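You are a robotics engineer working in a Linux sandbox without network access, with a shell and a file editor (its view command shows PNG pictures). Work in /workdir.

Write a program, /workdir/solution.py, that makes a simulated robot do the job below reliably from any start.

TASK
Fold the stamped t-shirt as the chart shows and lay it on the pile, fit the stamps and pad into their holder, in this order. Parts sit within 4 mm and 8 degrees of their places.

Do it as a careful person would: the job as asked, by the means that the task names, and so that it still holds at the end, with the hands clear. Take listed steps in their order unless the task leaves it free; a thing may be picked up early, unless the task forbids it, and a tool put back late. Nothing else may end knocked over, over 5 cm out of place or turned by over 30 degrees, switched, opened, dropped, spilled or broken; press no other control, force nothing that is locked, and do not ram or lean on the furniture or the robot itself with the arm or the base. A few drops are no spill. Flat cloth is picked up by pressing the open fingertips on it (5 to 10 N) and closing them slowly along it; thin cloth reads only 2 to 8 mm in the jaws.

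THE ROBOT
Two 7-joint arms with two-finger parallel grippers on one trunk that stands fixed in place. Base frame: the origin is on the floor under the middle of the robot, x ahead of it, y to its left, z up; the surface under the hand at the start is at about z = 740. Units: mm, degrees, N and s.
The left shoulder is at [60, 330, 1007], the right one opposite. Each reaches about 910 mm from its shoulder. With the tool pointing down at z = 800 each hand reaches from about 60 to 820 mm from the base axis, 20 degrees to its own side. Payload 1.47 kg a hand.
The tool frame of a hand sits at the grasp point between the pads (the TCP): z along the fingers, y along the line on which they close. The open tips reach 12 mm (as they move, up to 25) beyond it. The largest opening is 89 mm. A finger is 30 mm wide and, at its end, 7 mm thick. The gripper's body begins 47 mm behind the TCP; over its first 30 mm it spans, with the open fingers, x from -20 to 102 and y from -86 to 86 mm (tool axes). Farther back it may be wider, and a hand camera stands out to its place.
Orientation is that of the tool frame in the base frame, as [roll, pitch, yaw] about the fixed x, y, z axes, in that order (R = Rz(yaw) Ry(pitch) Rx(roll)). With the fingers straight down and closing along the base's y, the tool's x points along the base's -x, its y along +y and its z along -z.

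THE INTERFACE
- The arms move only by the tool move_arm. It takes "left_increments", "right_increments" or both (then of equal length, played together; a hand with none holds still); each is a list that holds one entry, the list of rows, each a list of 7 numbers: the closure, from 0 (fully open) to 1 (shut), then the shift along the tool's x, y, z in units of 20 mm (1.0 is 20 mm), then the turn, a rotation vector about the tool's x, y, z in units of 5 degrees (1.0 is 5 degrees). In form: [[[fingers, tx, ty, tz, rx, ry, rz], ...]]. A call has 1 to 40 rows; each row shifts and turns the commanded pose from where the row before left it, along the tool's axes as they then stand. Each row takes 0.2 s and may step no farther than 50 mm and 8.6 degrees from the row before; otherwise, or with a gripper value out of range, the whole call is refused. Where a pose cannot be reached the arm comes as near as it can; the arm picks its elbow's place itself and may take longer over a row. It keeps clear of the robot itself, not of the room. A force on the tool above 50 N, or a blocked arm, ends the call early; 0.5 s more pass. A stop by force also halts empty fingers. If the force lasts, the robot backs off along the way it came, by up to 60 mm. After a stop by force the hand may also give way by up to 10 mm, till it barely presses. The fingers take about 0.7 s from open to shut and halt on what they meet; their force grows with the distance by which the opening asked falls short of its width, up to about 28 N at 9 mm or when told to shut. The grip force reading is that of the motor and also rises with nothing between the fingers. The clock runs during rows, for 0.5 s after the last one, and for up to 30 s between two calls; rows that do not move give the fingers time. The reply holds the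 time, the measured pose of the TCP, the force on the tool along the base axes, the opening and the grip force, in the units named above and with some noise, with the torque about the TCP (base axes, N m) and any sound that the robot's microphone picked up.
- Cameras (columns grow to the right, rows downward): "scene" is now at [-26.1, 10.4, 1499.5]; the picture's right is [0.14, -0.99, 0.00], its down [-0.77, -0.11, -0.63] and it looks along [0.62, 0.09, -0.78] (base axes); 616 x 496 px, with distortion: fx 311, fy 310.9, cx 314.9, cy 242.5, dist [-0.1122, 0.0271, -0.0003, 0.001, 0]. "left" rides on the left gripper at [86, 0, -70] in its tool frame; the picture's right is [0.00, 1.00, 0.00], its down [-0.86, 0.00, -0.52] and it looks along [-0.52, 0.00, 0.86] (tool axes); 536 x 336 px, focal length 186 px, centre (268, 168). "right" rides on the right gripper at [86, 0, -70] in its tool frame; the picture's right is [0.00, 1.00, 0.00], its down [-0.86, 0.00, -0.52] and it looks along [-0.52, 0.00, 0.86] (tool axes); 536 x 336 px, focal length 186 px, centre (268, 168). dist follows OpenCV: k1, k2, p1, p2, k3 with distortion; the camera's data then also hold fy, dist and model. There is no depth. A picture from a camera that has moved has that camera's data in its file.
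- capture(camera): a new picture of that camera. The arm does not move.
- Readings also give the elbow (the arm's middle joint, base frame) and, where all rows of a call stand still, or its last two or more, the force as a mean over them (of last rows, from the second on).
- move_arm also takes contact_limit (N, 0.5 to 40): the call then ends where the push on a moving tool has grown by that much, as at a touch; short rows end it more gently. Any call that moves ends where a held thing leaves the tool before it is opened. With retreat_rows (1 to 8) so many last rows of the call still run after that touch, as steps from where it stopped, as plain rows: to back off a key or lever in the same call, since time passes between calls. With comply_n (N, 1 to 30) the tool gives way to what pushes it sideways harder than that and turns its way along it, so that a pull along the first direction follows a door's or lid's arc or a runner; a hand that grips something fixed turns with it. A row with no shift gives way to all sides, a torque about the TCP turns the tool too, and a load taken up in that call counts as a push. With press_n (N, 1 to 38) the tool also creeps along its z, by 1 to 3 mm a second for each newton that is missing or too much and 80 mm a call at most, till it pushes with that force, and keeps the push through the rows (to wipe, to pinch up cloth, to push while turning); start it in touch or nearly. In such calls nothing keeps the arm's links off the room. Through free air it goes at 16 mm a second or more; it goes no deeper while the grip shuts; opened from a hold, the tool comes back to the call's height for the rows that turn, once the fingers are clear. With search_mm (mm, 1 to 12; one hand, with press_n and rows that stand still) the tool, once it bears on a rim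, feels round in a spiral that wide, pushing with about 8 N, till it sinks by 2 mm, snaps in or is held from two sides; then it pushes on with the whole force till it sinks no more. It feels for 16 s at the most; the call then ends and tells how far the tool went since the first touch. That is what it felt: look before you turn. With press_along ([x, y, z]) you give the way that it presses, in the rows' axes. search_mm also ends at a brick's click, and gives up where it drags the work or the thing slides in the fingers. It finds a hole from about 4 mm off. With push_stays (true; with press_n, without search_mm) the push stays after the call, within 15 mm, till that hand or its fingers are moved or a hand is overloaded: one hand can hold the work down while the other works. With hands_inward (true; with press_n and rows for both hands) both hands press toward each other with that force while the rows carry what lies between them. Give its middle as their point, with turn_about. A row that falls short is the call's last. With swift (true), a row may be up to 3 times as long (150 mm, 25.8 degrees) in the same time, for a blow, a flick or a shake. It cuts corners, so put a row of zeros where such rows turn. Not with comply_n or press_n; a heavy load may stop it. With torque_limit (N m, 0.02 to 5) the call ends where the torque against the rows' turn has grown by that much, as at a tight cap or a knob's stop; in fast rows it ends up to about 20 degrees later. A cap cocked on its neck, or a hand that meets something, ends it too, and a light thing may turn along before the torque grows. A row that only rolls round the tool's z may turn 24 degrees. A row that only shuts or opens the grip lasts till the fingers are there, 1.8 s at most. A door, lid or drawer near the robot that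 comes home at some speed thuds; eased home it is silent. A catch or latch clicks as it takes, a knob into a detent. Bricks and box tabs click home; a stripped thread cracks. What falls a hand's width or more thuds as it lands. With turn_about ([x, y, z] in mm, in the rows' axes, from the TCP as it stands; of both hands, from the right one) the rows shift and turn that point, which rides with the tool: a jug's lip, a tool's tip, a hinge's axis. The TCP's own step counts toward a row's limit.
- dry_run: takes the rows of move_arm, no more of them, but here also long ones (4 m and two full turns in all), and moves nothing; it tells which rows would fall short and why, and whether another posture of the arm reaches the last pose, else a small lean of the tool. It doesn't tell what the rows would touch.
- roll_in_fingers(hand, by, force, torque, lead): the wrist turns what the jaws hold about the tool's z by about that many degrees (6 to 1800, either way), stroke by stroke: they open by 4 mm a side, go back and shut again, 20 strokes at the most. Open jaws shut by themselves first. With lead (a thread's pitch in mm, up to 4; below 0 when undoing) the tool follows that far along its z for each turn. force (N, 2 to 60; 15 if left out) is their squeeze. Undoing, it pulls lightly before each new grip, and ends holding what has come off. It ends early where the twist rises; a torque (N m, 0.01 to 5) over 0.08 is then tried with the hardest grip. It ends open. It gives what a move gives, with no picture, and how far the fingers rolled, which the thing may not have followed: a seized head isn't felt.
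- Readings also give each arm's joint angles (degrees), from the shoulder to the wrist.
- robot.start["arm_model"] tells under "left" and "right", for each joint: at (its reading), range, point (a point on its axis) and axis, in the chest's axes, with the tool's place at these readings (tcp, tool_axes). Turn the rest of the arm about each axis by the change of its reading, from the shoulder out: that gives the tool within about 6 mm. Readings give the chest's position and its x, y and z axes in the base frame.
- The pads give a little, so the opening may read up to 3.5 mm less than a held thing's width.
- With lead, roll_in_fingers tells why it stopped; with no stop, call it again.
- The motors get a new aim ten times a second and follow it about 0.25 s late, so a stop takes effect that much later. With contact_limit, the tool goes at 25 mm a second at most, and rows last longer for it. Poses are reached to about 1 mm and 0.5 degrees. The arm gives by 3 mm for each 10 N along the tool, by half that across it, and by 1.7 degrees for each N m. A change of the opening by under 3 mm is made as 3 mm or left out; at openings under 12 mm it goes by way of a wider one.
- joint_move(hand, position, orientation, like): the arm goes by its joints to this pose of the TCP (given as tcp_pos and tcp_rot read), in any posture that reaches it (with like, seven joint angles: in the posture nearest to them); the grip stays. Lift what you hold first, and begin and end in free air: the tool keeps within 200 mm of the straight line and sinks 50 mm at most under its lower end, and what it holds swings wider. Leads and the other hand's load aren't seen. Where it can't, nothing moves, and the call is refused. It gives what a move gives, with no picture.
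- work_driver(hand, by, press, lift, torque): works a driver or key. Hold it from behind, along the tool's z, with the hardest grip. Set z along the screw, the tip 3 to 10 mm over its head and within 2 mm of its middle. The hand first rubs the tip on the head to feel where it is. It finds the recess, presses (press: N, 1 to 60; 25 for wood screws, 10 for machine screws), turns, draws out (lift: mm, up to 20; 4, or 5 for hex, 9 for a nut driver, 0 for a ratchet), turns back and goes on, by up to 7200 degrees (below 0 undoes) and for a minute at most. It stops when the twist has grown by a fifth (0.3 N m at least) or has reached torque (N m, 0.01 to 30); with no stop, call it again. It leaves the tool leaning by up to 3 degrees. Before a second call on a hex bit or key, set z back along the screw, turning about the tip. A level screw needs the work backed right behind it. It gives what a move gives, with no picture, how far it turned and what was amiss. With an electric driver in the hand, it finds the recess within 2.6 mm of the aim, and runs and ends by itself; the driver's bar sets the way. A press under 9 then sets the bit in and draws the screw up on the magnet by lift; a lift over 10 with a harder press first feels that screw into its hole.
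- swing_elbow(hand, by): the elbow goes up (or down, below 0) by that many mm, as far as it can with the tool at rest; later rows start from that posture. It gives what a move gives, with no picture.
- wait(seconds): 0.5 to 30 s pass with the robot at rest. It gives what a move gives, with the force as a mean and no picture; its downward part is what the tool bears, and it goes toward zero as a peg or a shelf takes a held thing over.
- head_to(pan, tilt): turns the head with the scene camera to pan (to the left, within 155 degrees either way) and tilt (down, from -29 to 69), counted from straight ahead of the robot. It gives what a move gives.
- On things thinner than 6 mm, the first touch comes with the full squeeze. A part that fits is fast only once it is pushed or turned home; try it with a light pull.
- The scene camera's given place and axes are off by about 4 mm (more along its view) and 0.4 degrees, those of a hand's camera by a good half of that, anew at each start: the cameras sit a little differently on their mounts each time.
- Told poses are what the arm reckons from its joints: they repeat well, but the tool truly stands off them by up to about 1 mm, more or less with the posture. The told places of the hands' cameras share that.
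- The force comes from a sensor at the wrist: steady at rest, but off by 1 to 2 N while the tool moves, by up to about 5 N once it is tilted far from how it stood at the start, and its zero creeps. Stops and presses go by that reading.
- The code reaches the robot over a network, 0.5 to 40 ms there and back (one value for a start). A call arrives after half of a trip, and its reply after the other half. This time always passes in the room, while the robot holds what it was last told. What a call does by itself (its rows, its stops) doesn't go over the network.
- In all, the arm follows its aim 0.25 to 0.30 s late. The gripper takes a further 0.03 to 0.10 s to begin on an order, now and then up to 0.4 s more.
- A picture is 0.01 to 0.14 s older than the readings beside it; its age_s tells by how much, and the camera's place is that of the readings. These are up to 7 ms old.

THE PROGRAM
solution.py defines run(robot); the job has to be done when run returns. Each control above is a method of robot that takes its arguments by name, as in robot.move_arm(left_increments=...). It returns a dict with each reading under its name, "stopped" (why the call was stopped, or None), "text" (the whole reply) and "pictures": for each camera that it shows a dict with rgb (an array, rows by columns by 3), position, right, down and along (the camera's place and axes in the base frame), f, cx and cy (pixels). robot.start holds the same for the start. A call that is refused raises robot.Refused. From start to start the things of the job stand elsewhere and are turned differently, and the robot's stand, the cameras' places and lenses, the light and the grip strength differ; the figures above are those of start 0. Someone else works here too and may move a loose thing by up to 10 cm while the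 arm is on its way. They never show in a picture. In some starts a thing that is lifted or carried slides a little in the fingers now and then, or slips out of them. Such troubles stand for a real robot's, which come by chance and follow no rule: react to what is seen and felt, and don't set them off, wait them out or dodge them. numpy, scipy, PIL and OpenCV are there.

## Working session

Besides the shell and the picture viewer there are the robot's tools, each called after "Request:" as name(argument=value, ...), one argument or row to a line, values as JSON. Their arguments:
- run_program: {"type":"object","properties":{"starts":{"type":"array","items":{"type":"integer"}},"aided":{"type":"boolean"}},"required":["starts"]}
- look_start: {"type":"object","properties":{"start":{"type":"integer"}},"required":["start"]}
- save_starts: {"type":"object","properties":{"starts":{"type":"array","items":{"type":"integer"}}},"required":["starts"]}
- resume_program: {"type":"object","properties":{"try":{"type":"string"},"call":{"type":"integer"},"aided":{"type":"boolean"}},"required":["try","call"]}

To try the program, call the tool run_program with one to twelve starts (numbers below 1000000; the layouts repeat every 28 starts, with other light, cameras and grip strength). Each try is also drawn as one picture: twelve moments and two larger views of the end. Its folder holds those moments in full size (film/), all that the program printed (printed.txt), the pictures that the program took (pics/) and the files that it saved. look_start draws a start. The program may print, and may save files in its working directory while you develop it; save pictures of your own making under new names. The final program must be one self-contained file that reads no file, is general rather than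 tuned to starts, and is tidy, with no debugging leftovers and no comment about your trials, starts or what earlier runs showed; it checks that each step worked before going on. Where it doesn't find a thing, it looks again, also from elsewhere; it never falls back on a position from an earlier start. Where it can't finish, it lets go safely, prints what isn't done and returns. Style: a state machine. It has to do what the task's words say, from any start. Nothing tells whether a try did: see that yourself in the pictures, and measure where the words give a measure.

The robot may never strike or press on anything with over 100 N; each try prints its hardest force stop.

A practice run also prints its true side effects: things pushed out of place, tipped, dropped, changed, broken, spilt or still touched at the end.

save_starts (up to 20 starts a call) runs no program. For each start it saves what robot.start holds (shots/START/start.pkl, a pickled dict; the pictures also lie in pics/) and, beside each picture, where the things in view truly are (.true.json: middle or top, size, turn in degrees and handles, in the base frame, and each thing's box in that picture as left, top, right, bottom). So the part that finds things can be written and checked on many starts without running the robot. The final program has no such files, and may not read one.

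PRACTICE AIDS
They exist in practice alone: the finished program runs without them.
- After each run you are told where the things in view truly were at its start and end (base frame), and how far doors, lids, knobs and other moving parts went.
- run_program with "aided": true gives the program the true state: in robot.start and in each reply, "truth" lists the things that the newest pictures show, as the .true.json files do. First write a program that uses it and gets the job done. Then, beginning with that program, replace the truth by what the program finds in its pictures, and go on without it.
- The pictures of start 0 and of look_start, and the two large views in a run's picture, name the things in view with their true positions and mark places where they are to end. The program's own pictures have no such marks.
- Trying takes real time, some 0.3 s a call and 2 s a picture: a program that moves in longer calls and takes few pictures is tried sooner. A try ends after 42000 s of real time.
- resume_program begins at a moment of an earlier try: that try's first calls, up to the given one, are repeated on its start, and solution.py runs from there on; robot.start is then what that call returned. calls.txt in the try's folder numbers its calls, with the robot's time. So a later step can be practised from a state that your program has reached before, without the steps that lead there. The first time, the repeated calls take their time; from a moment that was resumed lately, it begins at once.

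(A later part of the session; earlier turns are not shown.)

```bash
cd /workdir; cat dev/base.py dev/e4.py dev/e6.py
```

```text
import math, time
import numpy as np
import cv2
from scipy.spatial.transform import Rotation as Rot

def rpy(r):
    return Rot.from_euler('xyz', r, degrees=True).as_matrix()

def down(yaw=0.0, tilt=0.0):
    """Fingers down; yaw 0 closes along base y with the camera toward the robot; tilt swings the fingers forward."""
    return (Rot.from_euler('z', yaw, degrees=True) * Rot.from_euler('y', 180 - tilt, degrees=True)).as_matrix()

class Arms:
    def __init__(s, robot):
        s.r = robot
        s.last = robot.start
        s.grip = {h: max(0.0, min(1.0, 1 - robot.start[h + '_opening'] / 88.7)) for h in ('left', 'right')}
        for h in s.grip:
            if s.grip[h] > 0.85: s.grip[h] = 1.0
    def pose(s, h):
        return np.array(s.last[h + '_tcp_pos'], float), rpy(s.last[h + '_tcp_rot'])
    def rows(s, h, pts):
        p, R = s.pose(h)
        out = []
        for q, Q, g in pts:
            d = R.T @ (q - p) / 20
            w = Rot.from_matrix(R.T @ Q).as_rotvec(degrees=True) / 5
            out.append([float(g), *map(float, d), *map(float, w)])
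            p, R = q, Q
        return out
    def line(s, p, R, q, Q, g, n):
        w = Rot.from_matrix(R.T @ Q).as_rotvec()
        return [(p + (q - p) * (i / n), R @ Rot.from_rotvec(w * i / n).as_matrix(), g) for i in range(1, n + 1)]
    def play(s, paths, **kw):
        n = max(len(v) for v in paths.values())
        for v in paths.values():
            v += [v[-1]] * (n - len(v))
        for i in range(0, n, 40):
            args = {h + '_increments': [s.rows(h, v[i:i + 40])] for h, v in paths.items()}
            s.last = s.r.move_arm(**args, **kw)
            for h, v in paths.items():
                s.grip[h] = v[min(i + 39, n - 1)][2]
            if s.last['stopped']:
                print('stopped:', s.last['stopped'])
                break
        return s.last
    def go(s, step=40, turn=7, **hands):
        """hands: left=[(pos, R, grip), ...] waypoints, played in step."""
        kw = {k: hands.pop(k) for k in list(hands) if k not in ('left', 'right')}
        hands = {h: (v if isinstance(v, list) else [v]) for h, v in hands.items()}
        cur = {h: s.pose(h) for h in hands}
        paths = {h: [] for h in hands}
        for k in range(max(len(v) for v in hands.values())):
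            n = 1; tg = {}
            for h, v in hands.items():
                w = tuple(v[min(k, len(v) - 1)]) + (None, None)
                p, R = cur[h]
                q = p if w[0] is None else np.array(w[0], float)
                Q = R if w[1] is None else w[1]
                g = (paths[h][-1][2] if paths[h] else s.grip[h]) if w[2] is None else w[2]
                tg[h] = (q, Q, g)
                n = max(n, math.ceil(np.linalg.norm(q - p) / step), math.ceil(np.degrees(Rot.from_matrix(R.T @ Q).magnitude()) / turn))
            for h in hands:
                paths[h] += s.line(*cur[h], *tg[h], n)
                cur[h] = tg[h][:2]
        return s.play(paths, **kw)
    def say(s, tag=''):
        L = s.last
        print(tag, 't', L['t'], *[f"| {h[0]} {L[h+'_tcp_pos']} {L[h+'_tcp_rot']} F{L[h+'_contact_force']} o{L[h+'_opening']} g{L[h+'_grasp_force']}" for h in ('left', 'right')])
    def truth(s, name, rep=None):
        return [t for t in ((rep or s.last).get('truth') or []) if name in t['name']]

def tip(o):
    return 12 + 55 * math.cos(math.asin((o / 2 - 8.9) / 55)) - 42.04
def cl(o):
    return min(1.0, max(0.0, 1 - o / 88.7))
def shirt(A, rep=None):
    for t in A.truth('stamped', rep):
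        print('   shirt', {k: t[k] for k in ('centre', 'own_corners', 'neck', 'top_z', 'lies_open') if k in t})
def snap(A, cam='scene'):
    r = A.r.capture(camera=cam); shirt(A, r); return r
def pinch(A, h, o0, n=8, force=7):
    rows = [[cl(o0)] + [0] * 6] * 3 + [[cl(o0 * (1 - i / n))] + [0] * 6 for i in range(1, n + 1)] + [[1] + [0] * 6]
    A.last = A.r.move_arm(**{h + '_increments': [rows]}, press_n=force); A.grip[h] = 1.0


SH = {'left': np.array([60., 330]), 'right': np.array([60., -330])}
def lean(h, p, yaw, ang):
    d = np.array(p[:2], float) - SH[h]; d /= np.linalg.norm(d)
    return Rot.from_rotvec(np.array([-d[1], d[0], 0]) * -np.radians(ang)).as_matrix() @ down(yaw)
def W(h, p, yaw, ang=0, g=None):
    return (p, lean(h, p, yaw, ang), g)
def shake(A, hands, d, n):
    paths = {}
    for h in hands:
        p, R = A.pose(h)
        paths[h] = [(p + np.array(d) * k, R, A.grip[h]) for k in [1, 0] * n] + [(p, R, A.grip[h])] * 2
    A.play(paths, swift=True)
def grab(A, h, xy, yaw, o0=45, z0=800, ang=0, z1=750, above=True):
    pts = [W(h, [*xy, 900], yaw, ang, cl(o0))] if above else []
    A.go(**{h: pts + [W(h, [*xy, z0], yaw, ang, cl(o0))]}, step=48, turn=8.3)
    A.go(**{h: W(h, [*xy, z1], yaw, ang)}, contact_limit=5); A.say('touch')
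    pinch(A, h, o0, n=5)

KEYS = {327.7: 0, 343.3: 1, 287.2: 2, 359.7: 3, 366.0: 4, 337.1: 5, 364.8: 6, 285.3: 7, 310.7: 8, 352.6: 9, 356.3: 10, 304.1: 11}
def unit(v): v = np.array(v, float); return v / np.linalg.norm(v)
def ang(v): return math.degrees(math.atan2(v[1], v[0]))
def tilt(R, toward, deg):
    """Lean the hand's body toward a horizontal direction."""
    d = unit(toward[:2]); return Rot.from_rotvec(np.array([-d[1], d[0], 0]) * np.radians(deg)).as_matrix() @ R
def at(tipp, R, o=4): return np.array(tipp, float) - R[:, 2] * tip(o)
def need(h, tipp, R):
    """Lean outward as far as the reach needs."""
    s = np.r_[SH[h], 1007]
    for a in range(0, 75, 3):
        Q = tilt(R, SH[h] - np.array(tipp[:2]), a); z = Q[:, 2]
        w = at(tipp, Q) - 247 * z - s; rad = w - (w @ z) * z
        if np.linalg.norm(w - 76 * unit(rad)) < 628: break
    return Q
def TP(h, tipp, R, g=None):
    Q = need(h, tipp, R); return (at(tipp, Q), Q, g)
def yawnow(A, h):
    R = A.pose(h)[1]; return ang([R[1, 1], -R[0, 1]])
def turn_to(h, y0, y1):
    lo, hi = (-25, 325) if h == 'left' else (-325, 25)
    w = lambda y: (y - lo) % 360 + lo
    return w(y0), w(y1)
def pinch2(A, plan, o0=40, force=7, n=4, zhover=800, zlow=750):
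    """plan: hand -> (anchor point xy, direction from the anchored finger to the other, R)"""
    way = {}
    for h, (p, d, R) in plan.items():
        c = np.array(p) + unit(d) * o0 / 2
        way[h] = [(at([*c, zhover], R, o0), R, cl(o0)), (at([*c, zlow], R, o0), R, cl(o0))]
    A.go(step=48, turn=8.3, **way)
    args = {}
    for h, (p, d, R) in plan.items():
        s = R.T @ np.r_[-unit(d), 0] * (o0 / 2 - 2) / n / 20
        args[h + '_increments'] = [[[cl(o0)] + [0] * 6] * 4 + [[cl(o0 * (1 - i / n)), *map(float, s), 0, 0, 0] for i in range(1, n + 1)] + [[1] + [0] * 6]]
        A.grip[h] = 1.0
    A.last = A.r.move_arm(**args, press_n=force)
def brief(A, tag, t0, cam='scene'):
    r = A.r.capture(camera=cam); L = A.last; t = A.truth('stamped', r)
    t = t[0] if t else {}
    open('log.txt', 'a').write(f"{tag} t{L['t']} real{time.time()-t0:.0f} " + ' '.join(f"{h[0]}{np.round(L[h+'_tcp_pos']).astype(int).tolist()} o{L[h+'_opening']} F{L[h+'_contact_force'][2]}" for h in ('left', 'right')) + f" | {np.array(t.get('own_corners', [])).astype(int).tolist()} n{t.get('neck')} top{t.get('top_z')} open{t.get('lies_open')} c{np.array(t.get('corners', [])).astype(int).tolist()}\n")
    return t
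def swing(A, h, p, y1, g=None):
    y0, y1 = turn_to(h, yawnow(A, h), y1); q = A.pose(h)[0]
    return [TP(h, q + (np.array(p) - q) * k / 4 - [0, 0, 24], down(y0 + (y1 - y0) * k / 4), g) for k in range(1, 5)]
def run(robot):
    try: main(robot)
    except robot.Refused as e: print('REFUSED', e)
def main(robot):
    A = Arms(robot); t0 = time.time()
    V = KEYS[robot.start['pictures']['scene']['f']]
    log = lambda tag, cam='scene': brief(A, tag, t0, cam)
    LR = ('left', 'right'); G = dict(step=48, turn=8.3)
    oc = np.array(A.truth('stamped')[0]['own_corners'])[:, :2]
    d = oc[3] - oc[2]; rot = ang(d) + 32.6
    Rz = Rot.from_euler('z', rot, degrees=True).as_matrix()[:2, :2]
    xy = oc[3] + Rz @ np.array([11, -2])
    A.go(left=W('left', [400, 150, 950], 90, 0, cl(45)), right=[W('right', [*xy, 900], rot, 0, cl(45)), W('right', [*xy, 776], rot)], **G)
    pinch(A, 'right', 45, n=4)
    A.go(right=[W('right', [*(xy - [20, 0]), 900], rot), W('right', [480, -60, 1235], -70, 20)], **G)
    A.go(right=W('right', [480, -330, 1020], -90, 0), step=35)
    b = np.array(log('rope')['own_corners'])[2][:2]
    A.go(left=[W('left', [*b, 830], 90), W('left', [*b, 773], 90)], **G); pinch(A, 'left', 45, n=4)
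    A.go(left=[W('left', [*b, 900], 90), W('left', [330, 50, 1170], 90)], right=[W('right', [470, -330, 1050], -90), W('right', [330, -365, 1170], -90)], **G); log('both')
    A.go(left=[W('left', [310, 50, 1100], 90), W('left', [700, 50, 780], 90, 12)], right=[W('right', [310, -365, 1100], -90), W('right', [700, -365, 780], -90, 0)], step=40)
    def away(g=0.55):
        A.go(**{h: [(None, None, g), (A.pose(h)[0] + [0, 0, 60], None, g)] for h in LR}, **G)
    def park():
        A.go(left=swing(A, 'left', [380, 230, 900], 120), right=swing(A, 'right', [380, -560, 900], -120), **G)
    away(); park()
    t = log('laid'); oc = np.array(t['own_corners'])[:, :2]
    hl, hr = sorted(oc[:2], key=lambda p: -p[1]); v = unit(hl - hr); u = np.array([v[1], -v[0]]); a = ang(u)
    pinch2(A, {'left': (hl + 25 * u - 18 * v, -u, down(a + 90)), 'right': (hr + 25 * u + 18 * v, -u, down(a - 90))}); log('hem')
    yc = -160; w = 135
    def both(pts, **kw):
        A.go(left=[TP('left', [x, yc + w, z], down(90)) for x, z in pts], right=[TP('right', [x, yc - w, z], down(-90)) for x, z in pts], **kw)
    if V % 3 == 0:
        both([(480, 900), (640, 1190), (745, 1190)], **G); log('hang')
        both([(745, 1140), (350, 760), (335, 752)], step=35)
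    elif V % 3 == 1:
        both([(480, 900), (640, 1190), (745, 1170)], **G)
        both([(600, 930), (350, 760), (335, 752)], **G)
    else:
        both([(480, 850), (750, 1050), (750, 1140)], **G); log('hang')
        both([(720, 1100), (350, 760), (335, 752)], step=35)
    away(); park()
    def frame(t):
        oc = np.array(t['own_corners'])[:, :2]
        hl, hr = sorted(oc[:2], key=lambda p: -p[1]); O = (hl + hr) / 2
        u = unit(np.array(t['neck'][:2]) - O); v = np.array([-u[1], u[0]])
        sl, sr = (oc[2], oc[3]) if (oc[2] - oc[3]) @ v > 0 else (oc[3], oc[2])
        return O, u, v, {1: hl, -1: hr}, {1: sl, -1: sr}, (np.array(t['neck'][:2]) - O) @ u
    t = log('flat'); O, u, v, H, S, L = frame(t); a = ang(u)
    open('log.txt', 'a').write(f"  L {L:.0f} sleeves {[(round((S[s]-O)@v), round((S[s]-O)@u)) for s in (1,-1)]}\n")
    if L < 370: return
    f = 90; lean_end = [0, 35][V // 3 % 2]
    for s in (1, -1):
        far, near = ('left', 'right') if s == 1 else ('right', 'left')
        pts = {near: H[s] + 20 * u - s * 25 * v, far: S[s] - 18 * u - s * 28 * v}
        yaw = {'left': a + 180, 'right': a - 180}; yaw[far] = a + (10 if far == 'left' else -10) * 0
        R = {h: down(yaw[h]) for h in LR}
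        A.go(**{h: swing(A, h, [*(pts[h] + (s * 40 * v if h == far else -s * 40 * v)), 860], yaw[h], cl(40)) for h in LR}, **G)
        pinch2(A, {h: (pts[h], s * v, R[h]) for h in LR}); log('side-grip', far)
        way = {}
        for h in LR:
            rho = s * (pts[h] - O) @ v - f; c = pts[h] - s * rho * v
            way[h] = [TP(h, [*(c + s * v * rho * math.cos(th)), 744 + 0.8 * rho * math.sin(th) + 10 * th / math.pi], tilt(R[h], -s * v, (h == near) * lean_end * th / math.pi)) for th in np.linspace(0, math.pi, 9)[1:]]
        A.go(**way, **G); log('side-held')
        away(cl(30)); park(); t = log('side')
        H2 = frame(t)[3]; S = frame(t)[4] if s == -1 else {1: S[1], -1: min(np.array(t['own_corners'])[2:, :2], key=lambda p: p[1])}; H[-1] = H2[-1]
    pts = {'left': O + 25 * u + 66 * v, 'right': O + 25 * u - 66 * v}
    R = {'left': tilt(down(a + 270), v, 12), 'right': tilt(down(a - 270), -v, 12)}
    A.go(**{h: swing(A, h, [*(pts[h] + (60 if h == 'left' else -60) * v), 860], a + (270 if h == 'left' else -270), cl(40)) for h in LR}, **G)
    pinch2(A, {h: (pts[h], -u, R[h]) for h in LR}, zlow=755); log('half-grip')
    rho = (L + 8) / 2 - 25
    A.go(**{h: [TP(h, [*(pts[h] + u * rho * (1 - math.cos(th))), 744 + 0.8 * rho * math.sin(th) + 18 * th / math.pi], tilt(R[h], u, lean_end * 0.5 * th / math.pi)) for th in np.linspace(0, math.pi, 13)[1:]] for h in LR}, **G); log('half-held')
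    away(cl(30)); park(); t = log('half')
    C = O + u * (L + 8) * 0.75
    P = np.array([527., -563]); pu = np.array([math.cos(math.radians(29)), math.sin(math.radians(29))]); pv = np.array([-pu[1], pu[0]])
    T = V // 4
    d, e, half = [(u, pu, 112), (-u, -pu, 112), (-v, pv, 92)][T]
    y0 = [a - 90, a - 270, a][T]; y1 = [ang(pu) - 270, ang(pu) - 90, ang(pu) - 40 * 0 - 0][T]
    if T == 2: y0, y1 = a - 180, ang(pu) - 180
    g = C + d * (half - [45, 35, 35][T])
    A.go(right=swing(A, 'right', [*g, 860], y0, cl(60)), **G)
    pinch2(A, {'right': (g, d, down(y0))}, o0=60, zlow=762, n=5); log('carry-grip', 'right')
    ln = 2 * half - 35
    A.go(right=[TP('right', [*(g - d * ln * (1 - math.cos(th))), 750 + (ln + 15) * math.sin(th)], down(y0)) for th in np.linspace(0, math.pi / 2, 7)[1:]], **G)
    q = A.pose('right')[0]; q[2] += 60; A.go(right=TP('right', q - [0, 0, 24], down(y0)), **G); log('carry-hang')
    st = P - e * (half + 5)
    A.go(right=swing(A, 'right', [*st, q[2]], y1), step=30, turn=8.3); log('carry-over')
    A.go(right=[TP('right', [*(st + e * ln * math.sin(th)), 797 + (ln - 12) * math.cos(th) * (1 - 0.25 * math.sin(2 * th))], down(y1)) for th in np.linspace(0, math.pi / 2, 10)], **G); log('carry-down')
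    A.go(right=[(None, None, cl(45)), (A.pose('right')[0] + [0, 0, 170], None, cl(45))], **G); log('done', 'right')
    A.go(right=([300, -650, 1000], None), **G); log('end')
def pile(A, tag):
    r = A.r.capture(camera='right'); r2 = A.r.capture(camera='scene')
    print(tag, [(t['name'][:6], t['centre'], t['yaw'], t['tilt']) for t in r['truth'] + r2['truth'] if 'folded' in t['name']])
def run(robot):
    A = Arms(robot); G = dict(step=48, turn=8.3); V = KEYS[robot.start['pictures']['scene']['f']]
    f = [3, 8, 15][V]
    A.go(right=[W('right', [500, -563, 1000], -61, 0, 0.0), W('right', [527, -563, 900], -61, 0)], **G); pile(A, 'a')
    A.go(right=W('right', [527, -563, 802], -61), **G); A.say()
    A.go(right=W('right', [527, -563, 780], -61), contact_limit=3); A.say()
    z = A.pose('right')[0][2]
    A.go(right=[W('right', [527, -563, z], -61)] * 3 + [W('right', [420, -663, z], -61), W('right', [420, -563, z], -100)], step=15, turn=4, press_n=f); A.say()
    A.go(right=W('right', [400, -563, 950], -90), **G); pile(A, 'b')
```

```bash
cd /workdir; cat dev/fake.py dev/ik.py dev/view.py tmp/t.py tmp/crop.py tmp/tile.py tmp/pick.py tmp/lay.py; ls runs; ls shots/0 shots/0/pics; cat shots/0/pics/000_scene.true.json | head -60
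```

```text
"""Kinematic stand-in for the robot: checks row limits, reach (own IK) and that the code runs."""
import sys, pickle, json, numpy as np, runpy
sys.path.insert(0,'/workdir/dev')
from scipy.spatial.transform import Rotation as Rot
import ik
class Refused(Exception): pass
class Fake:
    Refused=Refused
    def __init__(s,start,truths=None):
        s.start=pickle.load(open(f'/workdir/shots/{start}/start.pkl','rb'))
        s.start['truth']=json.load(open(f'/workdir/shots/{start}/pics/000_scene.true.json'))['things']
        s.st=dict(s.start); s.n=0; s.truths=truths
        s.q={h:np.array(s.start[h+'_joint angles']) for h in ('left','right')}
    def move_arm(s,**kw):
        s.n+=1; s.st=dict(s.st); nr=0
        for h in ('left','right'):
            if h+'_increments' not in kw: continue
            p=np.array(s.st[h+'_tcp_pos'],float); R=Rot.from_euler('xyz',s.st[h+'_tcp_rot'],degrees=True).as_matrix()
            rows=kw[h+'_increments'][0]; assert 1<=len(rows)<=40; nr=len(rows); worst=(0,0); k=3 if kw.get('swift') else 1
            for r in rows:
                assert 0<=r[0]<=1 and np.linalg.norm(r[1:4])*20<=50*k and np.linalg.norm(r[4:])*5<=(24 if abs(r[4])+abs(r[5])<1e-6 else 8.6*k),r
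                p=p+R@np.array(r[1:4])*20; R=R@Rot.from_rotvec(np.array(r[4:])*5,degrees=True).as_matrix()
                s.q[h],a,b=ik.ik(h,p,R,s.q[h]); 
                if a+b>worst[0]+worst[1]: worst=(a,b,p.round(),s.q[h].round())
            if worst[0]>3 or worst[1]>2: print('  call',s.n,h,'short',worst)
            s.st[h+'_tcp_pos']=p.tolist(); s.st[h+'_tcp_rot']=Rot.from_matrix(R).as_euler('xyz',degrees=True).tolist()
            s.st[h+'_opening']=max(4,88.7*(1-rows[-1][0])); s.st[h+'_joint angles']=s.q[h].tolist()
        s.st['t']=round(s.st['t']+0.2*nr+0.5,1)
        return s.st
    def capture(s,camera):
        s.n+=1
        return {'truth':s.truths(s),'pictures':{camera:s.start['pictures'][camera]}}
import numpy as np, pickle
from scipy.spatial.transform import Rotation as Rot
M = pickle.load(open('/workdir/shots/0/start.pkl','rb'))['arm_model']
def fk(h,q):
    m=M[h]; R=np.eye(3); t=np.zeros(3); J=[]; 
    for a,p,q0,qi in zip(m['axis'],m['point'],m['at'],q):
        a=np.array(a)/np.linalg.norm(a); p=np.array(p)+[0,0,1007]
        J.append((R@a,R@p+t))
        Ri=Rot.from_rotvec(a*np.radians(qi-q0)).as_matrix()
        t=R@(p-Ri@p)+t; R=R@Ri
    P=R@(np.array(m['tcp'])+[0,0,1007])+t
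    return P,R@np.array(m['tool_axes']).T,J
def ik(h,p,R,q):
    q=np.array(q,float); lo,hi=np.array(M[h]['range']).T
    for i in range(60):
        P,Q,J=fk(h,q)
        e=np.r_[(p-P)/300,Rot.from_matrix(R@Q.T).as_rotvec()]
        if np.linalg.norm(e)<1e-3: break
        A=np.array([np.r_[np.cross(a,P-o)/300,a] for a,o in J]).T
        dq=np.degrees(A.T@np.linalg.solve(A@A.T+1e-3*np.eye(6),e))
        dq*=min(1,8/abs(dq).max())
        q=np.clip(q+dq,lo,hi)
    return q,np.linalg.norm(p-P),np.degrees(np.linalg.norm(e[3:]))
def path(h,pts,q=None):
    q=np.array(M[h]['at']) if q is None else q
    P,Q,_=fk(h,q)
    for p,R in pts:
        p=np.array(p,float); w=Rot.from_matrix(Q.T@R).as_rotvec(); worst=0
        for s in np.linspace(0,1,15)[1:]:
            q,a,b=ik(h,P+(p-P)*s,Q@Rot.from_rotvec(w*s).as_matrix(),q); worst=max(worst,a)
        P,Q=p,R
        J=fk(h,q)[2]
        print(h,p,'err %.1f %.1f worst %.1f'%(a,b,worst),q.round(),'elbow',J[3][1].round(),'wrist',J[5][1].round())
    return q
import json, sys, numpy as np, cv2
def load(f):
    p=json.load(open(f[:-4]+'.json'))
    p={k:(np.array(v,float) if isinstance(v,list) else v) for k,v in p.items()}
    p['rgb']=cv2.imread(f)[:,:,::-1].copy(); return p
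def proj(p,P):
    d=P-p['position']; z=d@p['along']; x=d@p['right']/z; y=d@p['down']/z
    k=p.get('dist',np.zeros(5)); r2=x*x+y*y; s=1+k[0]*r2+k[1]*r2*r2
    u=x*s+2*k[2]*x*y+k[3]*(r2+2*x*x); v=y*s+k[2]*(r2+2*y*y)+2*k[3]*x*y
    u=u*p['f']+p['cx']; v=v*p.get('fy',p['f'])+p['cy']
    return np.where(z<1,-1,u),v
def top(p,x0,x1,y0,y1,res=1,z=742,grid=True):
    X,Y=np.meshgrid(np.arange(x1,x0,-res),np.arange(y1,y0,-res),indexing='ij')
    u,v=proj(p,np.stack([X,Y,X*0+z],-1).astype(float))
    o=cv2.remap(p['rgb'][:,:,::-1].copy(),u.astype('f'),v.astype('f'),cv2.INTER_CUBIC)
    o=np.clip(o*(230/np.percentile(o,99.5)),0,255).astype(np.uint8)
    if grid:
        for x in range(-(-x0//100)*100,x1,100):
            cv2.putText(o,str(x),(0,int((x1-x)/res)),0,0.35,(0,0,255),1)
            for y in range(-(-y0//100)*100,y1,100):
                cv2.circle(o,(int((y1-y)/res),int((x1-x)/res)),1,(0,0,255),-1)
        for y in range(-(-y0//100)*100,y1,100): cv2.putText(o,str(y),(int((y1-y)/res)-10,o.shape[0]-3),0,0.35,(0,0,255),1)
    return o
if __name__=='__main__':
    x0,x1,y0,y1=map(int,sys.argv[1].split(',')); res=float(sys.argv[2]); cols=int(sys.argv[3])
    ims=[]
    for f in sys.argv[4:]:
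        o=top(load(f),x0,x1,y0,y1,res); cv2.putText(o,f.split('/')[-3]+' '+f.split('/')[-1][:-4],(30,12),0,0.45,(255,255,255),1); ims.append(o)
    while len(ims)%cols: ims.append(ims[0]*0)
    cv2.imwrite('/workdir/tmp/a.png',np.vstack([np.hstack(ims[i:i+cols]) for i in range(0,len(ims),cols)]))
import sys,os; sys.path.insert(0,'/workdir/dev'); os.chdir('/tmp')
from fake import *
def tr(s):
    if s.st['t']<15: oc=[[485,-331,744],[391,-91,742],[509,-39,743],[481,-325,992]]; n=[0,0,0]
    elif s.st['t']<32: oc=[[476,-377,742],[403,-75,744],[733,29,745],[721,-367,748]]; n=[636,-193,742]
    else: oc=[[312,-315,742],[312,-5,742],[662,75,742],[662,-395,742]]; n=[735,-160,742]
    return [{'name':'stamped t-shirt','own_corners':oc,'neck':n}]
for st in (18,130,326):
    if os.path.exists('log.txt'): os.remove('log.txt')
    print(st); runpy.run_path('/workdir/solution.py')['run'](Fake(st,tr))
print(''.join(l[:100].rstrip()+'\n' for l in open('log.txt')))
import sys, cv2, numpy as np
sys.path.insert(0,'/workdir/dev'); from view import *
# crop.py x,y,z halfsize_mm outpx cols files
P=np.array([list(map(float,sys.argv[1].split(',')))]); hs=float(sys.argv[2]); n=int(sys.argv[3]); cols=int(sys.argv[4]); ims=[]
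for f in sys.argv[5:]:
    p=load(f); u,v=proj(p,P); r=hs*p['f']/((P[0]-p['position'])@p['along'])
    M=np.array([[n/2/r,0,n/2-u[0]*n/2/r],[0,n/2/r,n/2-v[0]*n/2/r]])
    o=cv2.warpAffine(p['rgb'][:,:,::-1].copy(),M,(n,n),flags=cv2.INTER_CUBIC)
    o=np.clip(o*(235/np.percentile(o,99.5)),0,255).astype(np.uint8)
    cv2.putText(o,f.split('/')[-3]+' '+f.split('/')[-1][:-4],(5,12),0,0.4,(0,0,255),1); ims.append(o)
while len(ims)%cols: ims.append(ims[0]*0)
cv2.imwrite('/workdir/tmp/a.png',np.vstack([np.hstack(ims[i:i+cols]) for i in range(0,len(ims),cols)]))
import sys, cv2, numpy as np
out, sc, cols = sys.argv[1], float(sys.argv[2]), int(sys.argv[3])
ims=[cv2.resize(cv2.imread(f),None,fx=sc,fy=sc,interpolation=cv2.INTER_CUBIC if sc>1 else cv2.INTER_AREA) for f in sys.argv[4:]]
H=max(i.shape[0] for i in ims); W=max(i.shape[1] for i in ims)
rows=(len(ims)+cols-1)//cols
o=np.zeros((rows*H,cols*W,3),np.uint8)
for k,i in enumerate(ims):
    i=i.copy(); cv2.putText(i,sys.argv[4+k].split('/')[-1][:-4],(5,15),0,0.5,(0,0,255),1)
    o[k//cols*H:k//cols*H+i.shape[0],k%cols*W:k%cols*W+i.shape[1]]=i
cv2.imwrite(out,o)
import sys,glob
run,tags=sys.argv[1],sys.argv[2].split(',')
for s in sys.argv[3].split(','):
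    d=f'runs/{run}_start{s}'
    L=[l.split()[0] for l in open(d+'/log.txt') if not l.startswith(' ')]
    P=[p for p in sorted(glob.glob(d+'/pics/*.png')) if '/000_' not in p]
    for t,p in zip(L,P):
        if t in tags: print(p)
import sys,json; sys.path.insert(0,'/workdir/dev')
from view import *
ims=[]
for s in map(int,sys.argv[1].split(',')):
    p=load(f'shots/{s}/pics/000_scene.png')
    o=top(p,100,1100,-1300,700,res=3.8)
    cv2.putText(o,str(s),(30,15),0,0.6,(255,255,255),2)
    for sh,col in (((60,330),(255,128,0)),((60,-330),(0,128,255))):
        cv2.circle(o,(int((700-sh[1])/3.8),int((1100-sh[0])/3.8)),int(840/3.8),col,1)
    ims.append(o)
while len(ims)%3: ims.append(ims[0]*0)
cv2.imwrite('tmp/a.png',np.vstack([np.hstack(ims[i:i+3]) for i in range(0,len(ims),3)]))
002_start1
004_start1
005_start1
007_start102
007_start18
007_start46
007_start74
008_start102
008_start130
008_start158
008_start18
008_start186
008_start214
008_start242
008_start270
008_start298
008_start326
008_start46
008_start74
009_start18
010_start18
010_start46
010_start74
shots/0:
pics
start.pkl

shots/0/pics:
000_left.json
000_left.png
000_left.true.json
000_right.json
000_right.png
000_right.true.json
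000_scene.json
000_scene.png
000_scene.true.json
{"time_s": 0.0, "things": [{"name": "stamped t-shirt", "centre": [640.0, -99.0, 766.0], "corners": [[538.0, -41.0, 745.0], [562.0, -163.0, 771.0], [718.0, -209.0, 747.0], [696.0, 1.0, 748.0]], "top_z": 813.0, "own_corners": [[656.0, -109.0, 741.0], [634.0, -46.0, 741.0], [620.0, -6.0, 745.0], [689.0, -185.0, 741.0]], "lies_open": 0.24, "neck": [663.0, 13.0, 741.0], "box": [333, 211, 413, 259]}, {"name": "stamp holder", "centre": [731.0, 253.0, 748.0], "size": [180.0, 124.0, 17.0], "yaw": -22.0, "tilt": 0, "foot_top_z": [740.0, 757.0], "box": [245, 181, 304, 229]}, {"name": "round fabric stamp", "centre": [444.0, 209.0, 754.0], "size": [40.0, 40.0, 28.0], "yaw": 49.0, "tilt": 0, "foot_top_z": [740.0, 768.0], "box": [261, 264, 276, 281]}, {"name": "square fabric stamp", "centre": [378.0, 183.0, 754.0], "size": [37.0, 37.0, 28.0], "yaw": -101.0, "tilt": 0, "foot_top_z": [740.0, 768.0], "box": [263, 284, 282, 304]}, {"name": "hexagon fabric stamp", "centre": [569.0, 125.0, 754.0], "size": [39.0, 45.0, 28.0], "yaw": 145.0, "tilt": 0, "foot_top_z": [740.0, 768.0], "box": [297, 234, 311, 250]}, {"name": "oblong fabric stamp", "centre": [471.0, 77.0, 754.0], "size": [28.0, 50.0, 28.0], "yaw": 151.0, "tilt": 0, "foot_top_z": [740.0, 768.0], "box": [306, 260, 325, 280]}, {"name": "fabric ink pad", "centre": [424.0, 300.0, 751.0], "size": [48.0, 70.0, 22.0], "yaw": -80.0, "tilt": 0, "foot_top_z": [740.0, 762.0], "box": [226, 263, 246, 288]}]}
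```

View /workdir/start0/pics/000_scene.png

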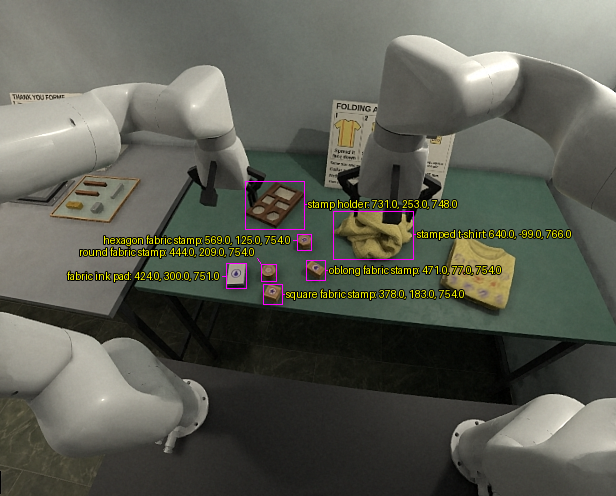

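```bash
cd /workdir; python3 tmp/lay.py 0,1,2,3,4,5,6,7,8,9,10,11,12,13,14; cp tmp/a.png tmp/b.png; python3 dev/view.py 280,820,-460,140 2 4 $(python3 tmp/pick.py 008 rope,laid,flat,half 18,46,102)
```

```text
(no output)
```

View /workdir/tmp/b.png

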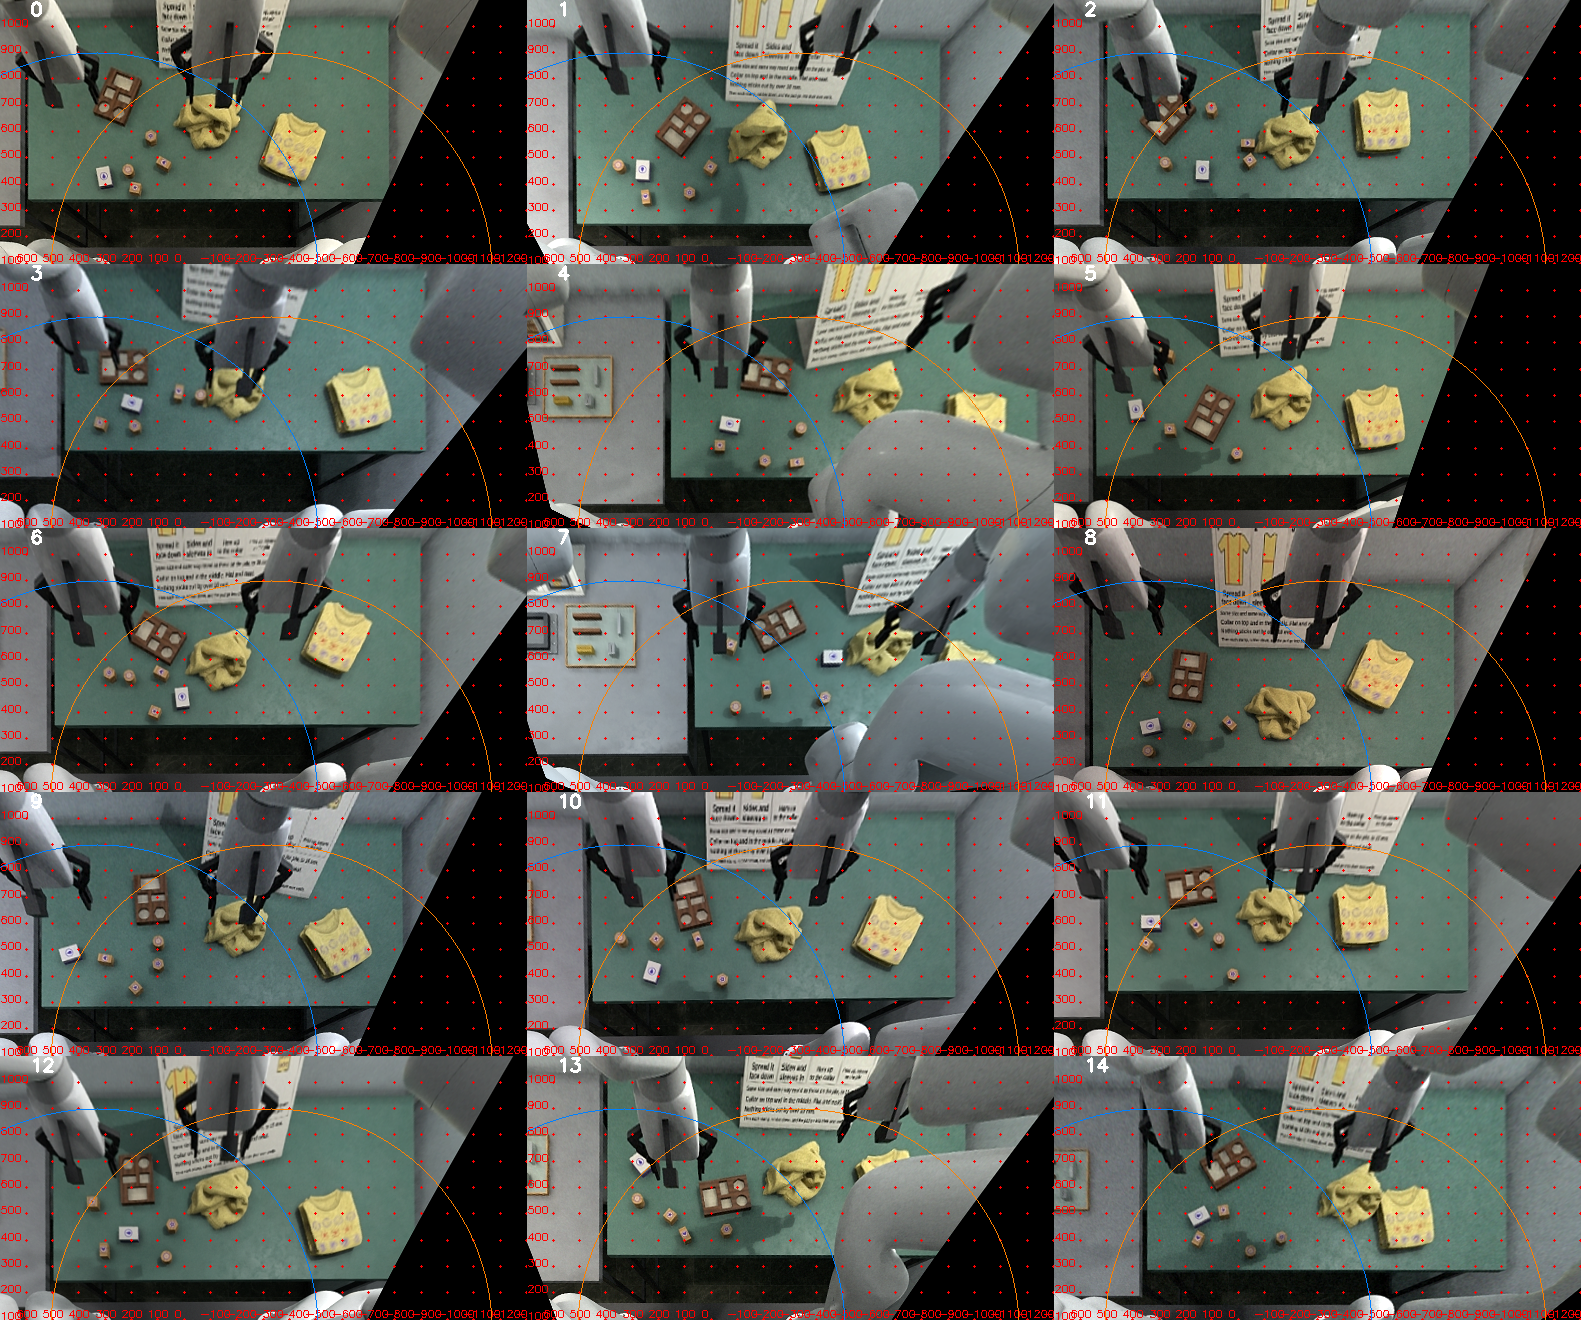

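View /workdir/tmp/a.png

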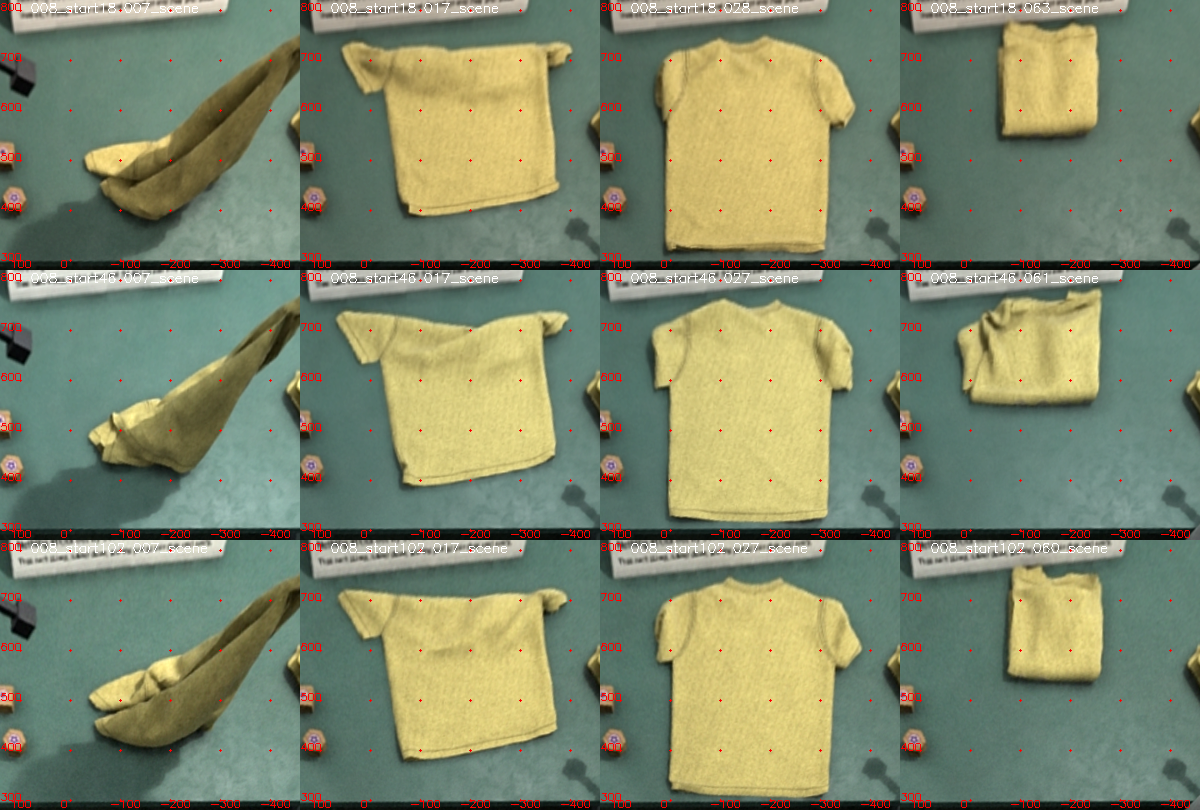

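```bash
cd /workdir; cut -c1-110 runs/008_start18/log.txt; for s in 18 46 102 130 158 186 214 242 270 298 326; do grep -E "^(half-grip|carry-grip)" runs/008_start$s/log.txt | cut -c1-105; done; python3 tmp/crop.py 650,-160,750 200 300 5 $(python3 tmp/pick.py 008 side,half,carry-hang 18,130,270 ) 
```

```text
rope t18.6 real828 l[400, 150, 950] o44.7 F-0.1 r[479, -328, 1021] o8.1 F-0.1 | [[476, -309, 742], [443, -68, 
both t26.6 real1151 l[328, 48, 1167] o3.1 F-0.5 r[330, -366, 1170] o8.1 F-0.5 | [[316, -373, 889], [292, -87, 
laid t36.3 real1383 l[380, 229, 900] o40.0 F0.1 r[379, -559, 900] o39.5 F0.1 | [[443, -378, 742], [391, -84, 7
hem t42.0 real1508 l[418, -100, 765] o3.6 F6.6 r[462, -356, 767] o4.4 F7.3 | [[464, -372, 742], [409, -83, 754
hang t45.5 real1629 l[730, -15, 1203] o3.6 F0.1 r[734, -296, 1207] o3.9 F-0.2 | [[746, -308, 1183], [733, -1, 
flat t54.4 real1798 l[379, 230, 901] o40.3 F0.3 r[380, -560, 900] o40.0 F-0.1 | [[319, -308, 742], [313, 0, 75
  L 411 sleeves [(173, 293), (-164, 294)]
side-grip t62.9 real1933 l[594, -6, 768] o4.7 F6.8 r[335, -21, 767] o3.1 F7.2 | [[315, -307, 742], [316, -20, 
side-held t65.9 real2063 l[588, -120, 774] o4.4 F2.4 r[331, -106, 775] o3.1 F1.2 | [[316, -309, 742], [311, -1
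side t71.2 real2137 l[379, 230, 901] o29.6 F-0.4 r[379, -560, 902] o30.4 F-0.5 | [[318, -310, 742], [311, -123
side-grip t79.7 real2265 l[340, -289, 765] o2.9 F5.5 r[595, -293, 768] o6.5 F7.1 | [[320, -293, 741], [311, -1
side-held t82.6 real2385 l[338, -202, 774] o2.9 F0.9 r[590, -197, 775] o6.5 F2.0 | [[318, -203, 749], [311, -1
side t88.5 real2453 l[380, 230, 901] o29.6 F0.2 r[380, -561, 900] o30.4 F-0.2 | [[315, -208, 753], [311, -127,
half-grip t97.6 real2558 l[340, -88, 768] o5.2 F6.0 r[340, -222, 771] o6.0 F8.5 | [[338, -207, 759], [326, -12
half-held t100.8 real2683 l[706, -77, 781] o5.2 F1.3 r[710, -227, 784] o5.2 F0.8 | [[709, -213, 773], [696, -1
half t107.0 real2756 l[381, 231, 899] o29.9 F-0.1 r[381, -561, 900] o29.9 F-0.1 | [[755, -209, 743], [759, -12
carry-grip t115.0 real2900 l[381, 231, 899] o29.9 F-0.1 r[701, -153, 770] o3.1 F5.4 | [[753, -194, 742], [753,
carry-hang t119.1 real3027 l[381, 231, 899] o29.9 F0.0 r[508, -154, 1036] o3.1 F-0.3 | [[560, -141, 904], [525
carry-over t124.5 real3237 l[381, 231, 899] o29.9 F0.1 r[425, -619, 1033] o3.1 F-0.4 | [[434, -653, 904], [441
carry-down t127.9 real3380 l[381, 231, 899] o29.9 F0.0 r[590, -529, 822] o3.1 F0.0 | [[530, -607, 824], [521, 
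done t129.9 real3447 l[381, 231, 899] o29.9 F-0.1 r[590, -529, 992] o44.7 F0.2 | [[525, -616, 817], [516, -593
end t132.7 real3465 l[381, 231, 899] o29.9 F-0.3 r[301, -649, 1000] o44.7 F0.0 | [[525, -616, 817], [516, -593
half-grip t97.6 real2558 l[340, -88, 768] o5.2 F6.0 r[340, -222, 771] o6.0 F8.5 | [[338, -207, 759], [326
carry-grip t115.0 real2900 l[381, 231, 899] o29.9 F-0.1 r[701, -153, 770] o3.1 F5.4 | [[753, -194, 742], 
half-grip t92.9 real2393 l[349, -93, 769] o4.0 F7.4 r[345, -228, 771] o4.8 F6.1 | [[337, -202, 767], [314
carry-grip t110.7 real2681 l[380, 230, 901] o30.0 F0.0 r[706, -171, 768] o4.0 F5.0 | [[754, -208, 742], [
half-grip t99.3 real2685 l[342, -94, 771] o4.8 F6.5 r[338, -229, 770] o4.0 F6.6 | [[330, -193, 762], [323
carry-grip t118.6 real3083 l[380, 230, 900] o29.6 F-0.3 r[706, -175, 768] o2.0 F4.6 | [[742, -205, 742], 
half-grip t102.0 real2612 l[347, -93, 770] o4.8 F7.2 r[347, -229, 771] o3.1 F6.9 | [[346, -195, 765], [33
carry-grip t124.1 real3135 l[381, 231, 898] o29.6 F0.2 r[566, -160, 771] o2.7 F4.7 | [[754, -259, 746], [
half-grip t91.3 real2384 l[337, -88, 771] o4.3 F8.3 r[345, -223, 771] o3.9 F7.1 | [[346, -193, 769], [321
carry-grip t109.9 real2745 l[380, 230, 900] o30.4 F0.1 r[539, -145, 770] o4.7 F5.9 | [[679, -281, 743], [
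half-grip t94.3 real2544 l[346, -101, 772] o5.2 F7.0 r[337, -237, 769] o4.0 F5.5 | [[339, -219, 760], [32
carry-grip t112.5 real2901 l[380, 230, 899] o29.6 F0.0 r[548, -180, 771] o2.8 F5.7 | [[755, -263, 748], [
half-grip t92.8 real2338 l[345, -90, 769] o4.5 F7.4 r[344, -226, 770] o6.4 F6.6 | [[337, -203, 770], [325
carry-grip t110.5 real2675 l[381, 230, 900] o30.1 F-0.1 r[538, -159, 770] o2.9 F5.1 | [[738, -219, 742], 
half-grip t99.6 real2785 l[348, -95, 771] o4.7 F7.1 r[340, -231, 770] o6.1 F8.6 | [[344, -211, 756], [329
carry-grip t116.4 real3189 l[380, 230, 900] o29.5 F0.3 r[627, -243, 773] o5.0 F6.6 | [[740, -253, 741], [
half-grip t94.4 real2491 l[352, -95, 771] o7.6 F7.4 r[338, -229, 771] o5.6 F7.8 | [[340, -233, 761], [340
carry-grip t111.8 real2894 l[381, 230, 900] o30.0 F0.3 r[624, -248, 777] o6.0 F6.4 | [[720, -278, 742], [
half-grip t95.2 real2431 l[346, -96, 771] o6.4 F6.9 r[346, -231, 771] o4.4 F6.2 | [[345, -207, 765], [341
carry-grip t113.7 real2878 l[380, 231, 901] o29.9 F0.0 r[635, -228, 772] o6.8 F7.5 | [[738, -256, 742], [
half-grip t92.7 real2462 l[336, -93, 770] o5.2 F6.4 r[334, -227, 770] o3.6 F9.2 | [[330, -204, 768], [324
carry-grip t110.6 real2871 l[381, 231, 899] o30.0 F-0.1 r[628, -228, 778] o6.0 F7.6 | [[745, -224, 742], 
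```

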